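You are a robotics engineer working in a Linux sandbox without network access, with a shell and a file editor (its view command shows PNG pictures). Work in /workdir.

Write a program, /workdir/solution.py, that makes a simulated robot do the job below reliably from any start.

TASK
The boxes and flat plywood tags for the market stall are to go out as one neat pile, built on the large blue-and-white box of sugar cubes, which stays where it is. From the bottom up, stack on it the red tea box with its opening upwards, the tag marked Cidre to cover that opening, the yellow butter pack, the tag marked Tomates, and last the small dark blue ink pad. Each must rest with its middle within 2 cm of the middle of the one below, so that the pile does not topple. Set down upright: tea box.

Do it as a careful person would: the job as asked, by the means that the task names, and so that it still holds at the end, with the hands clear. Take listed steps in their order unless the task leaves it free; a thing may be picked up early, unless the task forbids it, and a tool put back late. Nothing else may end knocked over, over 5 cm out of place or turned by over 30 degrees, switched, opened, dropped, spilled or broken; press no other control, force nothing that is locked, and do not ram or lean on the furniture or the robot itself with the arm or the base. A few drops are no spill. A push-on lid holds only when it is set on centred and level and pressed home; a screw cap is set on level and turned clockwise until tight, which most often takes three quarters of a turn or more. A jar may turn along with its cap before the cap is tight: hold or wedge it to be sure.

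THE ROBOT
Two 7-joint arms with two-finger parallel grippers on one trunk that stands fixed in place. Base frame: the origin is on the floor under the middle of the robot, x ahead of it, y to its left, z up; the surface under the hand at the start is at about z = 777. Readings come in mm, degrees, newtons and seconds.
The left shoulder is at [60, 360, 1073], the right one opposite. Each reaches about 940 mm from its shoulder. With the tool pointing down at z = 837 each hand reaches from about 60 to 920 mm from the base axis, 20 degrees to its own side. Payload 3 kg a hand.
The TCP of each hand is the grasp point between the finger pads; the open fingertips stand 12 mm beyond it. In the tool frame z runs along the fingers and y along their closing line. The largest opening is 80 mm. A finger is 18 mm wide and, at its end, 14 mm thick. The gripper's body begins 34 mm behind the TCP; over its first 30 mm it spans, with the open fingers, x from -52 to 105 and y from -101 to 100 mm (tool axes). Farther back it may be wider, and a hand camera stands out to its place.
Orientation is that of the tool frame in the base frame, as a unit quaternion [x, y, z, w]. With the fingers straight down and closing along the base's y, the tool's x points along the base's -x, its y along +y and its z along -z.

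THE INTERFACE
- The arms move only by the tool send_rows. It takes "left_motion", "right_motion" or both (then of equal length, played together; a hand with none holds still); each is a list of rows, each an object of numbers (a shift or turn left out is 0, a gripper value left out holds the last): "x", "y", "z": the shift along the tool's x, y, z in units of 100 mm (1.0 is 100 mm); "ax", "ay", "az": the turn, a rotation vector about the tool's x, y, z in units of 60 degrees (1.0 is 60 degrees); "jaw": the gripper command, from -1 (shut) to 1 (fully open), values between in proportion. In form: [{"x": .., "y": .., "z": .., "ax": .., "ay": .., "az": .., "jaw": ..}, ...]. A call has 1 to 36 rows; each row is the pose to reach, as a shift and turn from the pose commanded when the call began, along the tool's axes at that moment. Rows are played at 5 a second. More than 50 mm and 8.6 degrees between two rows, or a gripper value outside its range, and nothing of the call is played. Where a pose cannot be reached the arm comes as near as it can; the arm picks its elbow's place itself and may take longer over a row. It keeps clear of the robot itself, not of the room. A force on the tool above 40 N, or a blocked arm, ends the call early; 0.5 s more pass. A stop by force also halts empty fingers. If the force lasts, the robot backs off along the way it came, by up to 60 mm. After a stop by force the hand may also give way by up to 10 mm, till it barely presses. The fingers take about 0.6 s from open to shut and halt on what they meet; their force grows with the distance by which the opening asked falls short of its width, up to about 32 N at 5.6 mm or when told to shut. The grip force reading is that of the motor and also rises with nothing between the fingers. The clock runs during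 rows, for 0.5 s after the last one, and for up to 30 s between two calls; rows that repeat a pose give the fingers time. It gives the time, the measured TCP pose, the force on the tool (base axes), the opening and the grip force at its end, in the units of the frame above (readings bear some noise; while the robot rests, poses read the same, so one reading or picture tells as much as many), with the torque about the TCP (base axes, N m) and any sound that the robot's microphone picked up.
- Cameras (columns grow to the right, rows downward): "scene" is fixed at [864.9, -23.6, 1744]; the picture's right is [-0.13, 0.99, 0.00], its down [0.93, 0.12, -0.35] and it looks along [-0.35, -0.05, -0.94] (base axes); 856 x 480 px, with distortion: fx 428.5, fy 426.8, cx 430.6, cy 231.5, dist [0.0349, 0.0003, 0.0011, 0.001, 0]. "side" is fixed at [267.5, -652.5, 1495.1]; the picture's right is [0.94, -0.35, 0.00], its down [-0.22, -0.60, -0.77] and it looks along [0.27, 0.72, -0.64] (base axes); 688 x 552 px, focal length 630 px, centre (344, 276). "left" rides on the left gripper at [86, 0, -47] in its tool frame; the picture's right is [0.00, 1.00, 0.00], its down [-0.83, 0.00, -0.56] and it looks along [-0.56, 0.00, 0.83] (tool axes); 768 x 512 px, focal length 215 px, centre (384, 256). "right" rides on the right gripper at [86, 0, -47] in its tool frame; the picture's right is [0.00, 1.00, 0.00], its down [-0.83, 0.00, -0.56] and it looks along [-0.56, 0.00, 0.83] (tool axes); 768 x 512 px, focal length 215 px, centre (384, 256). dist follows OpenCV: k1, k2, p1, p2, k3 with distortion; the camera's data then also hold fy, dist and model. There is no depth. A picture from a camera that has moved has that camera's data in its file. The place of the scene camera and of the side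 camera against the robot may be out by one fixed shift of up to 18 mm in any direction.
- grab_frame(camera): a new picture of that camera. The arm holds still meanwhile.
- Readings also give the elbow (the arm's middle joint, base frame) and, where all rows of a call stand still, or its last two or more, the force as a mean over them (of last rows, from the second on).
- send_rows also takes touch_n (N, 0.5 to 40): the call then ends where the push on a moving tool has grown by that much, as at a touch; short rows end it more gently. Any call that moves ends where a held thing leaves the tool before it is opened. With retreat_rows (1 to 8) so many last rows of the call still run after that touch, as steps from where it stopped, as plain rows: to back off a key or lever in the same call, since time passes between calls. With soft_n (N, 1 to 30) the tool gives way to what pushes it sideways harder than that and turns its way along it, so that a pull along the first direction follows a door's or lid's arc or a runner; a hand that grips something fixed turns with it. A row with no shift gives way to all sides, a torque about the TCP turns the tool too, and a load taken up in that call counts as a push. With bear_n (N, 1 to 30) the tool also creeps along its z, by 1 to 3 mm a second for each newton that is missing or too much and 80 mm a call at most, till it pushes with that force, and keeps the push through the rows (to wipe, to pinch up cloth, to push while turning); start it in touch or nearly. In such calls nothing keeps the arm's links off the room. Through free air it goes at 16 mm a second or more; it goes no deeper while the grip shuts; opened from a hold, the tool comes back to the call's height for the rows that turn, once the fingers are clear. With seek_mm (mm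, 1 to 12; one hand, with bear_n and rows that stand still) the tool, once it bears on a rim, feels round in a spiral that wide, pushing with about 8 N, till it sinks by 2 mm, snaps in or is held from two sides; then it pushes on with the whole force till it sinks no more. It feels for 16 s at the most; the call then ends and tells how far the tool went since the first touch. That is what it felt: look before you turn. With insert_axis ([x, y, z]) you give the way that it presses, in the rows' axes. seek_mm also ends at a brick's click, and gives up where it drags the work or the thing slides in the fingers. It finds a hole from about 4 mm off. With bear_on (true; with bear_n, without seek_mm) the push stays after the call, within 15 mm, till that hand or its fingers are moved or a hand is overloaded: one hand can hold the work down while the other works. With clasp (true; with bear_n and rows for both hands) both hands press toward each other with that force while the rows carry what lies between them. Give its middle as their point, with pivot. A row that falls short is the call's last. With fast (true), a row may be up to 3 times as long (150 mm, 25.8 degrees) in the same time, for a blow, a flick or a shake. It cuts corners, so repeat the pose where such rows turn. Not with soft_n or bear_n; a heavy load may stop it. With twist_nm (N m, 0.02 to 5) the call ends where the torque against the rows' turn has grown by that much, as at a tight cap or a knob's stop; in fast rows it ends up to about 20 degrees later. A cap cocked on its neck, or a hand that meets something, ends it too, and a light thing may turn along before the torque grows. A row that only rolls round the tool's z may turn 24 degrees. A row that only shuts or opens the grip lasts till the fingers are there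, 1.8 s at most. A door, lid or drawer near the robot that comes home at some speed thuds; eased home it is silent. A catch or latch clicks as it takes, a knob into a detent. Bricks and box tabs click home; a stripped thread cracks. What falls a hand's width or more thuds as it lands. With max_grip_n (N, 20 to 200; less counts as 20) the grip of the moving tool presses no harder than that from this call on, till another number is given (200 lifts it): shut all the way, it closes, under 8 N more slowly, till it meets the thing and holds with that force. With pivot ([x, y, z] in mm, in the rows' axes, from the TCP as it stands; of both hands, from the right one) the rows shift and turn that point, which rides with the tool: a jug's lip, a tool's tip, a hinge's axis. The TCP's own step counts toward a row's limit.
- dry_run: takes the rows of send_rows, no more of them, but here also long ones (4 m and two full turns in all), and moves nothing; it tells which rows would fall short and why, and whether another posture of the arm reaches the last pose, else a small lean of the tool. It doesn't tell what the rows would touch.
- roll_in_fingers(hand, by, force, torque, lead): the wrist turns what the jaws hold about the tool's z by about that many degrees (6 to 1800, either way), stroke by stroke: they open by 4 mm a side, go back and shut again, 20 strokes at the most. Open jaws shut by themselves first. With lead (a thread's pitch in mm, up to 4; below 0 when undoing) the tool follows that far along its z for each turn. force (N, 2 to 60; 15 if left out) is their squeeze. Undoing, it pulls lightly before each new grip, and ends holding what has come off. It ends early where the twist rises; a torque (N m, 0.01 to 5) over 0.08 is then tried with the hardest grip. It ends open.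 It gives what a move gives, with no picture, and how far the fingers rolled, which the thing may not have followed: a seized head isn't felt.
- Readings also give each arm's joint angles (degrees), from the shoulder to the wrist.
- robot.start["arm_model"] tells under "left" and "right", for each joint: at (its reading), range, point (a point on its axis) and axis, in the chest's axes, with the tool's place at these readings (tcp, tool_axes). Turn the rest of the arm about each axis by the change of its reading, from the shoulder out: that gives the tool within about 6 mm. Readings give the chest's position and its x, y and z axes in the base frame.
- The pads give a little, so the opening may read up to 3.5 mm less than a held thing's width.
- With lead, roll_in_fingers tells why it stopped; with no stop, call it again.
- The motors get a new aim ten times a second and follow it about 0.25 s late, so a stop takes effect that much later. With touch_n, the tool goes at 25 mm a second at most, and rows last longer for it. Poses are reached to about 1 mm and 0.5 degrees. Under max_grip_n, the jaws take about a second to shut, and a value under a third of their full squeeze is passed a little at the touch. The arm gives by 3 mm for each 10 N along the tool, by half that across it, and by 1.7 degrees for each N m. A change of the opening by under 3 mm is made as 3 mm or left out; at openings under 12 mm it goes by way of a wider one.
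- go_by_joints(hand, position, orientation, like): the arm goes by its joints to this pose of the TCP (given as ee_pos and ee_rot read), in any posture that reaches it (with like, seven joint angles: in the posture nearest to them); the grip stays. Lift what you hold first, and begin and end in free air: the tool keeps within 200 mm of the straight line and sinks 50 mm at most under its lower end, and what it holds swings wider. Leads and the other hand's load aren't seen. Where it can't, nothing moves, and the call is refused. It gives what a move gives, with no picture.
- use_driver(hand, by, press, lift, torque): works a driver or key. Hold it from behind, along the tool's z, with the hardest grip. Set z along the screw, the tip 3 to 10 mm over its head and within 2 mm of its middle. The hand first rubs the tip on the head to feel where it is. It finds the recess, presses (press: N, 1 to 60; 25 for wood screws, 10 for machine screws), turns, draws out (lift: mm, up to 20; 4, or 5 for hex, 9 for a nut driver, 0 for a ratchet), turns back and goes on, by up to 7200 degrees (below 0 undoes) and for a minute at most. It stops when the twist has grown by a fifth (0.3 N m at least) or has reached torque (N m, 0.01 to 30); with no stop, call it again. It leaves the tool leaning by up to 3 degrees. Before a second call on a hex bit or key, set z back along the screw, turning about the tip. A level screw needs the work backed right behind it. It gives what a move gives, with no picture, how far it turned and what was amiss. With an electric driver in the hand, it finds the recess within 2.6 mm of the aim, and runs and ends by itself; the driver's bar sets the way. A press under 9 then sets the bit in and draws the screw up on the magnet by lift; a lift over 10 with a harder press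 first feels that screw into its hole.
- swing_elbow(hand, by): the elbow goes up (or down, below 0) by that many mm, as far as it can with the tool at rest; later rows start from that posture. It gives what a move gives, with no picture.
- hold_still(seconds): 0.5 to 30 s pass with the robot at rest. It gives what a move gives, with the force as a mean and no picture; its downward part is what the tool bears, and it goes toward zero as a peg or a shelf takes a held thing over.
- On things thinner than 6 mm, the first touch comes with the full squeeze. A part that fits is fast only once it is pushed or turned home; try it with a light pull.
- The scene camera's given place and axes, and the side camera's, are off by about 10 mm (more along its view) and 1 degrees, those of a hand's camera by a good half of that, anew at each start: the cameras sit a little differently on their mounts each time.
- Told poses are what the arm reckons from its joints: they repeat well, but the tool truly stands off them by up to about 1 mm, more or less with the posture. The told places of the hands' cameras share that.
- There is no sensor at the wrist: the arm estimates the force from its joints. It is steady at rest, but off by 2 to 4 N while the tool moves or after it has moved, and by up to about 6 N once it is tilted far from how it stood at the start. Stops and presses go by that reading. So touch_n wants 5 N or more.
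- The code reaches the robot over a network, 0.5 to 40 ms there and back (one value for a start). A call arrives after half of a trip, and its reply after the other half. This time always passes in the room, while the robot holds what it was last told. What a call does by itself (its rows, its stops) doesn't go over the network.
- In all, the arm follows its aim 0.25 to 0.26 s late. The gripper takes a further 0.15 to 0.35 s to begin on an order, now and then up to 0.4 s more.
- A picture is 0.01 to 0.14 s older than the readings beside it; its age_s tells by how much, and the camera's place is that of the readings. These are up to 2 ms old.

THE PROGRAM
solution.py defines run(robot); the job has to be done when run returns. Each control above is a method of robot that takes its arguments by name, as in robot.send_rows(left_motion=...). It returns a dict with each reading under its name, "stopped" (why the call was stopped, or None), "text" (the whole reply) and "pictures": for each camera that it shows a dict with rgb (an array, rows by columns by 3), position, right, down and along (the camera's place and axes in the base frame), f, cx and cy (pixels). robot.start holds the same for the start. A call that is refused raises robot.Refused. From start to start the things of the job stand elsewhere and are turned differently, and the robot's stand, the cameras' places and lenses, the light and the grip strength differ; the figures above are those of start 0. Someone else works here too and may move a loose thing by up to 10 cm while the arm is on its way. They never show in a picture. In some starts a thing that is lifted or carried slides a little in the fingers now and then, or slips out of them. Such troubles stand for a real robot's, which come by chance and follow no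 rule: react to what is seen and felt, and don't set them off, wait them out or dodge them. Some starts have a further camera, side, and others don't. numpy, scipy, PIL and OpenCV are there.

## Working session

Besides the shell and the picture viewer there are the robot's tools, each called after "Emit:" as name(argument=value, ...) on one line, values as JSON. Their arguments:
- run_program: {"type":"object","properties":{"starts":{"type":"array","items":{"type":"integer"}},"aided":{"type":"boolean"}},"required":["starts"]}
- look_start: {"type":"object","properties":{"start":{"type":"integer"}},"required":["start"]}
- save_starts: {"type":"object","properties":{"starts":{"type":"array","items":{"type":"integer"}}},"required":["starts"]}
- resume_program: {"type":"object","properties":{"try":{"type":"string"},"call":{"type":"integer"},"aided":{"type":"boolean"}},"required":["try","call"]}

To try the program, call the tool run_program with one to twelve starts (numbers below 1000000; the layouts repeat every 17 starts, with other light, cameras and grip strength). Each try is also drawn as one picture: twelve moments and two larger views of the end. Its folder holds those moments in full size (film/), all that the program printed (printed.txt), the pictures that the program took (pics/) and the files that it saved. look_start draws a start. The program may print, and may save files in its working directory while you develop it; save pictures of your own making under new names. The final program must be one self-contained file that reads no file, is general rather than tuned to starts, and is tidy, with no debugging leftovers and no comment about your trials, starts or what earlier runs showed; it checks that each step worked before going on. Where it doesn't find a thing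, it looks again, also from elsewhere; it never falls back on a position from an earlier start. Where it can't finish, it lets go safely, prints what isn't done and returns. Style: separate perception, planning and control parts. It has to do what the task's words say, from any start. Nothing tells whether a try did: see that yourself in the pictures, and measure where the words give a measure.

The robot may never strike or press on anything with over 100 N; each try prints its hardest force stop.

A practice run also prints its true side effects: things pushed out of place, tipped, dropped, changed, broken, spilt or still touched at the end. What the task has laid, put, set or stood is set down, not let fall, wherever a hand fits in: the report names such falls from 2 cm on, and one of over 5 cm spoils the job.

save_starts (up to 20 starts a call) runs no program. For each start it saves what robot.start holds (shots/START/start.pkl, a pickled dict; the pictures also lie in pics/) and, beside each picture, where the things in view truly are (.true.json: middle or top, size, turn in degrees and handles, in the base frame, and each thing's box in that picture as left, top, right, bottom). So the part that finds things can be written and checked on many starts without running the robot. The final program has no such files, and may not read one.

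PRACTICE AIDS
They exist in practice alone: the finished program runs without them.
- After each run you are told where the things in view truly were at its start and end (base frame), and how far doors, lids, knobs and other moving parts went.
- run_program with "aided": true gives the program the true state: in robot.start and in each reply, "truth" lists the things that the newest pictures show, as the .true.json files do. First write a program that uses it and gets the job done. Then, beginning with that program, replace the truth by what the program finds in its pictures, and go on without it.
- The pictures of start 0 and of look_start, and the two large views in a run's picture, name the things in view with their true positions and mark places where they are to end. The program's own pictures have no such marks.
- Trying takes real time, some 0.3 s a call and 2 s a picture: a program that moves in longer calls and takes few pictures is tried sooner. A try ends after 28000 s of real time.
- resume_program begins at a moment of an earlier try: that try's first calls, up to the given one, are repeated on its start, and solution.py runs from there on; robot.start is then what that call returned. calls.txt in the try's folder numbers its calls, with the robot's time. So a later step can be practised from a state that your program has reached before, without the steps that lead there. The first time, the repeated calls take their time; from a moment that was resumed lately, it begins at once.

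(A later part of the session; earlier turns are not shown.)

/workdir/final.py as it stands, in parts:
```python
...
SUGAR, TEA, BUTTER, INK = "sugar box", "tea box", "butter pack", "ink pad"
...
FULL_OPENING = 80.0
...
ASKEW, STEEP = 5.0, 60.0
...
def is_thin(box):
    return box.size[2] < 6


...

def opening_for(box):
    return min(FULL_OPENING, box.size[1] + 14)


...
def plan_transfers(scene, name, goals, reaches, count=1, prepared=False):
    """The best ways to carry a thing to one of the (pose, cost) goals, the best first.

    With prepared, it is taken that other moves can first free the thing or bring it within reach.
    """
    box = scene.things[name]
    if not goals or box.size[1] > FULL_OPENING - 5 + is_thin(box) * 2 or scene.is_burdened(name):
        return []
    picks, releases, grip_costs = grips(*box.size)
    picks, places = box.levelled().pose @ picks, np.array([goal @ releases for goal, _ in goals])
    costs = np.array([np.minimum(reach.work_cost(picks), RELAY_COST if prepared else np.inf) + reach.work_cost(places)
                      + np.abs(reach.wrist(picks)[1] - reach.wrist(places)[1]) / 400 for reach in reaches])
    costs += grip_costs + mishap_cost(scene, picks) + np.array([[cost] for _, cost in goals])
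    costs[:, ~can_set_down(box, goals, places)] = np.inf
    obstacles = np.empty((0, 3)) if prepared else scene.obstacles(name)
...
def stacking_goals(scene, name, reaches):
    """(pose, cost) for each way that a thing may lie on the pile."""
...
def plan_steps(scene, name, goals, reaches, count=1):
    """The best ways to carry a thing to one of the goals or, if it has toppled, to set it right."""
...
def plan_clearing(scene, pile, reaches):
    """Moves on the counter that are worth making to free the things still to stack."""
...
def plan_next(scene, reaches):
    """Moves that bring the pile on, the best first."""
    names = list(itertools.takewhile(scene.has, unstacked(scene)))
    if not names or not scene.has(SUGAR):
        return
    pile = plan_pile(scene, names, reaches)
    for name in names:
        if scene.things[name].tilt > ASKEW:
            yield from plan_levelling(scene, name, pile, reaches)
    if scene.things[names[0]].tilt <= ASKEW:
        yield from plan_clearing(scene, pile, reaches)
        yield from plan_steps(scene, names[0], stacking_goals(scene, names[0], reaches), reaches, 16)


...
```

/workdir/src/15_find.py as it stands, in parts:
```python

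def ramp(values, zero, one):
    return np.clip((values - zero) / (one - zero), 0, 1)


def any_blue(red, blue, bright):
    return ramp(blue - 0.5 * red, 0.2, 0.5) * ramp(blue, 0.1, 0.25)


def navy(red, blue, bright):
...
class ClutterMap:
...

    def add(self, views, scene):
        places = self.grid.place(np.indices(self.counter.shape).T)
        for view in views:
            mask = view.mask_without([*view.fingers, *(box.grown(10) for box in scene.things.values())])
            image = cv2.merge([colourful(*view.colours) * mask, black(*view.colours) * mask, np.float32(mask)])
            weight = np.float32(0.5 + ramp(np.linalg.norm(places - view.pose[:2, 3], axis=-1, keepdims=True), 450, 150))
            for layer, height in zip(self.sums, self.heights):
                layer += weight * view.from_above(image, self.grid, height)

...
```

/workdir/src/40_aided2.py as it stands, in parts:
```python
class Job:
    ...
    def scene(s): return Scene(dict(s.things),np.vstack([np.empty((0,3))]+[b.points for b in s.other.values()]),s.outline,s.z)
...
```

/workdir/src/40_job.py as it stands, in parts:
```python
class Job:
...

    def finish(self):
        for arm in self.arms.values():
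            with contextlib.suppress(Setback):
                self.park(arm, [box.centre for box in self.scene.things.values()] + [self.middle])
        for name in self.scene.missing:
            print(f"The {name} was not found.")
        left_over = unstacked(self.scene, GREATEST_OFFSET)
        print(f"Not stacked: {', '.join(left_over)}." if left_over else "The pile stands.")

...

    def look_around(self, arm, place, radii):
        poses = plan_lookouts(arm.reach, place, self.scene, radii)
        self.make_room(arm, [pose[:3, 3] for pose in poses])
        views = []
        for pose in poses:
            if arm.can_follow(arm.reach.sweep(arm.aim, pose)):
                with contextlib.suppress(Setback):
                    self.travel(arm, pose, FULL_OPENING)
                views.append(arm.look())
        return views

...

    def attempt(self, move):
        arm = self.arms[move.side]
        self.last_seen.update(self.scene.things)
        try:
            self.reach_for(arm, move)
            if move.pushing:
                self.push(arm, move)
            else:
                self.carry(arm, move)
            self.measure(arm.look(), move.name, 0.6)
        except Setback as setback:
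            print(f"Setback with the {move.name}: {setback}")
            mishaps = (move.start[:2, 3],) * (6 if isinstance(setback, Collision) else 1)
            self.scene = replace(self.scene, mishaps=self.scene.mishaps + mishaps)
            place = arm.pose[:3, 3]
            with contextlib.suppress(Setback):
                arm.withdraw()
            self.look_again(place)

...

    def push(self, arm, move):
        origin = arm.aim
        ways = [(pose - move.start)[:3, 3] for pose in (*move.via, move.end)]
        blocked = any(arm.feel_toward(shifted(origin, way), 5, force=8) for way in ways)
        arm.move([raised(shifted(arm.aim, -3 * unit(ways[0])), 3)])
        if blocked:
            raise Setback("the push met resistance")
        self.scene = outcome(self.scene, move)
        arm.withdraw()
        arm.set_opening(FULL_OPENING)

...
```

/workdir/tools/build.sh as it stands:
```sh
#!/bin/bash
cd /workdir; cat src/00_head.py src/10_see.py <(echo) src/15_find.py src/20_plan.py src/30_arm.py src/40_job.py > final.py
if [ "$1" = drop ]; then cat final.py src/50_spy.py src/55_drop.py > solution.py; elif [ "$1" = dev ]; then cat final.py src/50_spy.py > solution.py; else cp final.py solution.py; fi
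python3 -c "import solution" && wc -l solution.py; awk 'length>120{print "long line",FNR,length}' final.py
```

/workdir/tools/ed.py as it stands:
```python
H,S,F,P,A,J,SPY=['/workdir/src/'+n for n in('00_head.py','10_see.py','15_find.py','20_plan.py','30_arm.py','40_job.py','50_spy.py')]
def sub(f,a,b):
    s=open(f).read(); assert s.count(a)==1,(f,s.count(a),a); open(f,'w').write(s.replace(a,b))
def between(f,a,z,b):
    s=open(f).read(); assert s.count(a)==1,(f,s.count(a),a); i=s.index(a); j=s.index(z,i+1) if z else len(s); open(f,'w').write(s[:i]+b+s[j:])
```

```bash
cd /workdir && cat > /tmp/e.py <<'EOF'
exec(open('/workdir/tools/ed.py').read())
sub(P,"box.size[1] > FULL_OPENING - 5 + is_thin(box) * 2 or","not fits_between_fingers(box) or")
sub(P,'''def opening_for(box):''','''def fits_between_fingers(box):
    return box.size[1] <= FULL_OPENING - (3 if is_thin(box) else 5)


def opening_for(box):''')
sub(P,'''    if scene.things[names[0]].tilt <= ASKEW:
        yield from plan_clearing(scene, pile, reaches)
        yield from plan_steps(scene, names[0], stacking_goals(scene, names[0], reaches), reaches, 16)
''','''    first, goals = scene.things[names[0]], stacking_goals(scene, names[0], reaches)
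    if first.tilt <= ASKEW:
        yield from plan_clearing(scene, pile, reaches)
        yield from plan_steps(scene, names[0], goals, reaches, 16)
        if names[0] != TEA and not (first.is_upright or first.is_on_end):
            yield from plan_transfers(scene, names[0], goals, reaches, 16)
''')
sub(P,'''    """Moves that bring the pile on, the best first."""''','''    """Moves that bring the pile on, the best first; the last resort is to stack a toppled thing as it lies."""''')
sub(J,'''    def finish(self):
''','''    def finish(self):
        """Take the hands out of the way, and say how far the job has come."""
''')
sub(J,'''    def look_around(self, arm, place, radii):
''','''    def look_around(self, arm, place, radii):
        """Views of a place from several sides; radii bound the hand's distance from its shoulder."""
''')
sub(J,'''    def attempt(self, move):
''','''    def attempt(self, move):
        """Make a move and check its outcome; after a setback, get clear and see how things stand."""
''')
sub(J,'''    def push(self, arm, move):
''','''    def push(self, arm, move):
        """Push a thing with the fingers, no harder than it takes to slide it."""
''')
sub(F,'''    def add(self, views, scene):
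''','''    def add(self, views, scene):
        """Take in what the views show beside the scene's things."""
''')
sub(F,'''
def ramp(values, zero, one):
    return np.clip((values - zero) / (one - zero), 0, 1)

''','''
def ramp(values, zero, one):
    return np.clip((values - zero) / (one - zero), 0, 1)


# Tints: each turns a view's colours into how much (0 to 1) every pixel looks like it.

''')
EOF
python3 /tmp/e.py; tools/build.sh; (timeout 560 python3 tools/mc.py all > /tmp/mc.txt 2>&1 &) ; timeout 560 python3 tools/survtest.py 2>&1 | tail -45 | cut -c1-170; cat /tmp/mc.txt | cut -c1-200
```

```text
2067 solution.py
67 16 1.44 1.47 1.54 1.52 1.48 1.47 err [5, 5, 3, 4, 3, 3] 
69 1 1.13 1.29 1.39 1.62 1.50 1.40 err [3, 6, 0, 1, 1, 0] 
75 7 1.34 1.28 1.51 1.57 1.49 1.46 err [2, 2, 2, 2, 2, 0] 
76 8 1.42 1.32 1.51 1.58 1.43 1.42 err [3, 3, 2, 3, 3, 3] 
77 9 1.31 1.32 1.47 1.56 1.49 1.47 err [1, 1, 2, 1, 2, 1] 
78 10 1.43 1.26 1.48 1.53 1.36 1.28 err [1, 3, 2, 1, 2, 1] 
79 11 1.40 1.34 1.40 1.54 1.43 1.47 err [2, 4, 1, 1, 2, 1] 
80 12 1.32 1.37 1.49 1.42 1.40 1.31 err [1, 2, 2, 2, 3, 2] 
81 13 1.41 1.53 1.47 1.53 1.44 1.40 err [4, 2, 2, 1, 2, 1] 
82 14 1.28 1.23 1.46 1.44 1.45 1.53 err [1, 3, 2, 2, 2, 2] 
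83 15 1.30 1.40 1.42 1.47 1.44 1.27 err [1, 1, 2, 1, 1, 1] 
85 0 1.37 1.26 1.47 1.64 1.45 1.39 err [3, 4, 2, 2, 3, 1] 
86 1 1.13 1.30 1.43 1.59 1.40 1.34 err [5, 3, 2, 3, 3, 2] 
87 2 1.35 1.35 1.36 1.54 1.42 1.34 err [2, 1, 1, 2, 2, 2] 
88 3 1.29 1.36 1.46 1.47 1.49 1.46 err [1, 1, 3, 1, 2, 1] 
89 4 1.40 0.65 1.43 1.44 1.39 1.40 err [1, 2, 1, 2, 1] ['tea box']
[('tea box', -213, -213), ('sugar box', 211, 211), ('tag Cidre', 68, 68), ('butter pack', 34, 34), ('tag Tomates', 113, 113), ('ink pad', 39, 39)]
[ 629. 1026.  825.] [[740.0, 698.0, 838.0], [866.0, 296.0, 826.0], [368.0, 776.0, 826.0], [1100.0, 422.0, 886.0]]
90 5 1.23 1.33 1.54 1.59 1.44 1.35 err [3, 2, 2, 1, 3, 1] 
91 6 1.46 1.34 1.49 1.57 1.51 1.46 err [1, 1, 2, 1, 2, 2] 
92 7 1.36 1.34 1.49 1.57 1.44 1.42 err [2, 2, 2, 3, 1, 1] 
93 8 1.39 1.29 1.50 1.58 1.44 1.42 err [2, 2, 2, 3, 3, 1] 
94 9 1.30 1.28 1.49 1.57 1.44 1.41 err [2, 4, 3, 2, 3, 1] 
95 10 1.33 1.36 1.48 1.57 1.40 1.43 err [1, 1, 1, 1, 0, 1] 
96 11 1.35 1.36 1.45 1.56 1.47 1.50 err [1, 1, 2, 1, 1, 0] 
97 12 1.38 1.44 1.46 1.51 1.40 1.30 err [1, 2, 1, 1, 2, 1] 
100 15 1.32 1.33 1.42 1.39 1.43 1.46 err [2, 4, 2, 2, 2, 0] 
101 16 1.38 1.36 1.51 1.50 1.49 1.52 err [3, 2, 2, 2, 2, 2] 
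102 0 1.35 1.30 1.49 1.58 1.50 1.41 err [2, 2, 2, 4, 2, 2] 
103 1 1.20 1.36 1.43 1.57 1.39 1.35 err [2, 3, 1, 2, 1, 0] 
104 2 1.34 1.30 1.54 1.56 1.51 1.45 err [1, 1, 2, 1, 2, 1] 
105 3 1.28 1.38 1.48 1.45 1.50 1.45 err [3, 3, 4, 3, 4, 3] 
107 5 1.24 1.16 1.56 1.58 1.41 1.46 err [1, 2, 1, 2, 2, 1] 
98 13 1.36 1.48 1.46 1.56 1.34 1.47 err [2, 1, 2, 1, 1, 2] 
99 14 1.27 1.34 1.50 1.50 1.45 1.51 err [1, 2, 2, 2, 1, 0] 
0 85 tea:l c4 g11 l24 | Cid:r c1 g8 | but:r c0 l-8 | Tom:r c1 | ink:r c0
0 102 tea:l c4 g11 l24 | Cid:r c0 g8 | but:r c0 l-8 | Tom:r c1 | ink:r c0
1 69 ink/push20:r c4 l12 11s | tea:l c8 g-22 l16 | Cid:l c2 g-8 | but:l c1 l-16 | Tom:l c2 g-8 | ink:l c1 l-8
1 86 ink/push20:r c4 l12 12s | tea:l c10 g33 l8 | Cid:l c2 g-8 l-6 | but:l c1 l-16 | Tom:l c1 g8 | ink:l c1 l-8
1 103 ink/push20:r c4 l12 11s | tea:l c9 g33 l16 | Cid:l c2 g8 | but:l c1 l-16 | Tom:l c1 g8 | ink:l c1 l-8
2 87 tea:r c2 | Cid:r c1 g-23 | but:r c0 | Tom:r c1 | ink:r c0
2 104 tea:r c2 | Cid:r c1 g-16 | but:r c0 | Tom:r c1 | ink:r c0
3 88 ink/push80:l c5 g63 13s | tea:r c2 l8 | Cid:l c0 | but:r c0 | Tom:l c2 g23 | ink:r c0
3 105 ink/push100:l c5 g63 10s | tea:r c2 l8 | Cid:l c0 | but:r c0 | Tom:l c1 g23 | ink:r c0 g-7
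4 89 tea/move152:l c5 g-22 l32 | tea:l c4 | Cid:l c2 g8 l-6 | but:l c0 | Tom:l c0 | ink:l c1 g7 l-16
5 90 Cid/push60:l c3 g-63 14s | tea:l c6 g22 l32 | Cid:r c0 | but:r c0 | Tom:r c0 | ink:r c0
5 107 Cid/push60:l c3 g-63 14s | tea:l c6 g22 l32 | Cid:r c0 | but:r c0 | Tom:r c0 | ink:r c0
6 91 ink/push40:l c4 g58 16s | tea:l c13 g11 l24 20s | but/move79:r c6 g32 l-32 30s | Cid:r c2 g8 | but:r c1 l8 | Tom:r c2 g8 l6 | ink:r c1 g7 l8
7 75 ink/move56:l c3 g21 l16 13s | tea:l c4 g11 l16 | Cid:l c1 g8 l6 | but:r c1 | Tom:r c0 | ink:r c0
7 92 ink/move56:l c3 g21 l16 12s | tea:l c4 g11 l16 | Cid:l c1 g8 l6 | but:r c1 | Tom:r c0 | ink:r c0
8 76 tea:r c3 l8 | Cid:r c0 | but:r c0 | Tom:r c0 | ink:r c0
8 93 tea:r c3 l8 | Cid:r c0 | but:r c0 | Tom:r c0 | ink:r c0
9 77 but/move50:l c2 g-16 13s | tea:l c1 | Cid:l c0 g8 | but:l c0 | Tom:l c0 | ink:l c0
9 94 but/move50:l c2 g8 l-8 12s | tea:l c1 | Cid:l c0 g8 | but:l c0 | Tom:l c0 | ink:l c0
10 78 Tom/move158:l c2 5s | tea:l c2 l8 | Cid:l c1 g-8 | but:l c0 | Tom:l c0 | ink:l c0
10 95 Tom/move127:l c2 5s | tea:l c2 | Cid:l c1 g-8 | but:l c0 | Tom:l c0 | ink:l c0
11 79 tea:l c2 l8 | Cid:l c2 g-16 | but:l c1 g8 l8 | Tom:l c1 g-8 l-6 | ink:l c0 g7
11 96 tea:l c2 l8 | Cid:l c1 g-16 | but:l c1 l8 | Tom:l c1 g-8 l-6 | ink:l c0
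12 80 Cid/push120:r c4 g-61 l-12 15s | but/move103:l c2 11s | ink/move375:l c4 g7 l-32 11s | tea:l c2 | Cid:l c0 | but:l c0 | Tom:l c2 g8 l-6 | ink:l c0
12 97 but/move103:l c2 10s | Cid/move79:r c3 10s | ink/move125:r c3 l-16 11s | tea:l c4 | Cid:l c1 g-8 | but:l c0 | Tom:l c2 g-8 l-6 | ink:l c1 g7 l-8
13 81 tea/move326:l c4 g33 l16 | tea:l c3 | Cid:l c2 g8 l-6 | but:l c0 | Tom:l c0 | ink:l c1 l-16
13 98 tea:l c5 g-22 l8 | Cid:l c2 g8 l-6 | but:l c0 | Tom:l c0 | ink:l c1 l-16
14 82 tea:l c2 g11 l16 | Cid:r c0 | but:r c2 l-8 | Tom:r c0 | ink:r c0
14 99 tea:l c2 g11 l16 | Cid:r c0 | but:r c2 l-8 | Tom:r c0 | ink:r c0
15 83 tea:l c3 | Cid:l c0 | but:l c2 g8 l16 | Tom:l c2 g8 | ink:l c0
15 100 tea:l c3 | Cid:l c0 | but:l c1 g8 l16 | Tom:l c2 g8 | ink:l c0
16 67 tea/move375:l c7 g33 l32 | tea:r c17 g11 l16 13s | Cid:r c5 g16 l12 13s | but:r c2 g8 l16 5s | Tom:r c6 g-24 l12 5s | ink:r c2 g7 l24
16 101 tea/move369:l c7 g33 l32 | tea:r c17 g11 l16 12s | Cid:r c5 g16 l12 12s | but:r c2 g8 l16 5s | Tom:r c6 g-24 l12 5s | ink:r c2 g7 l24
```

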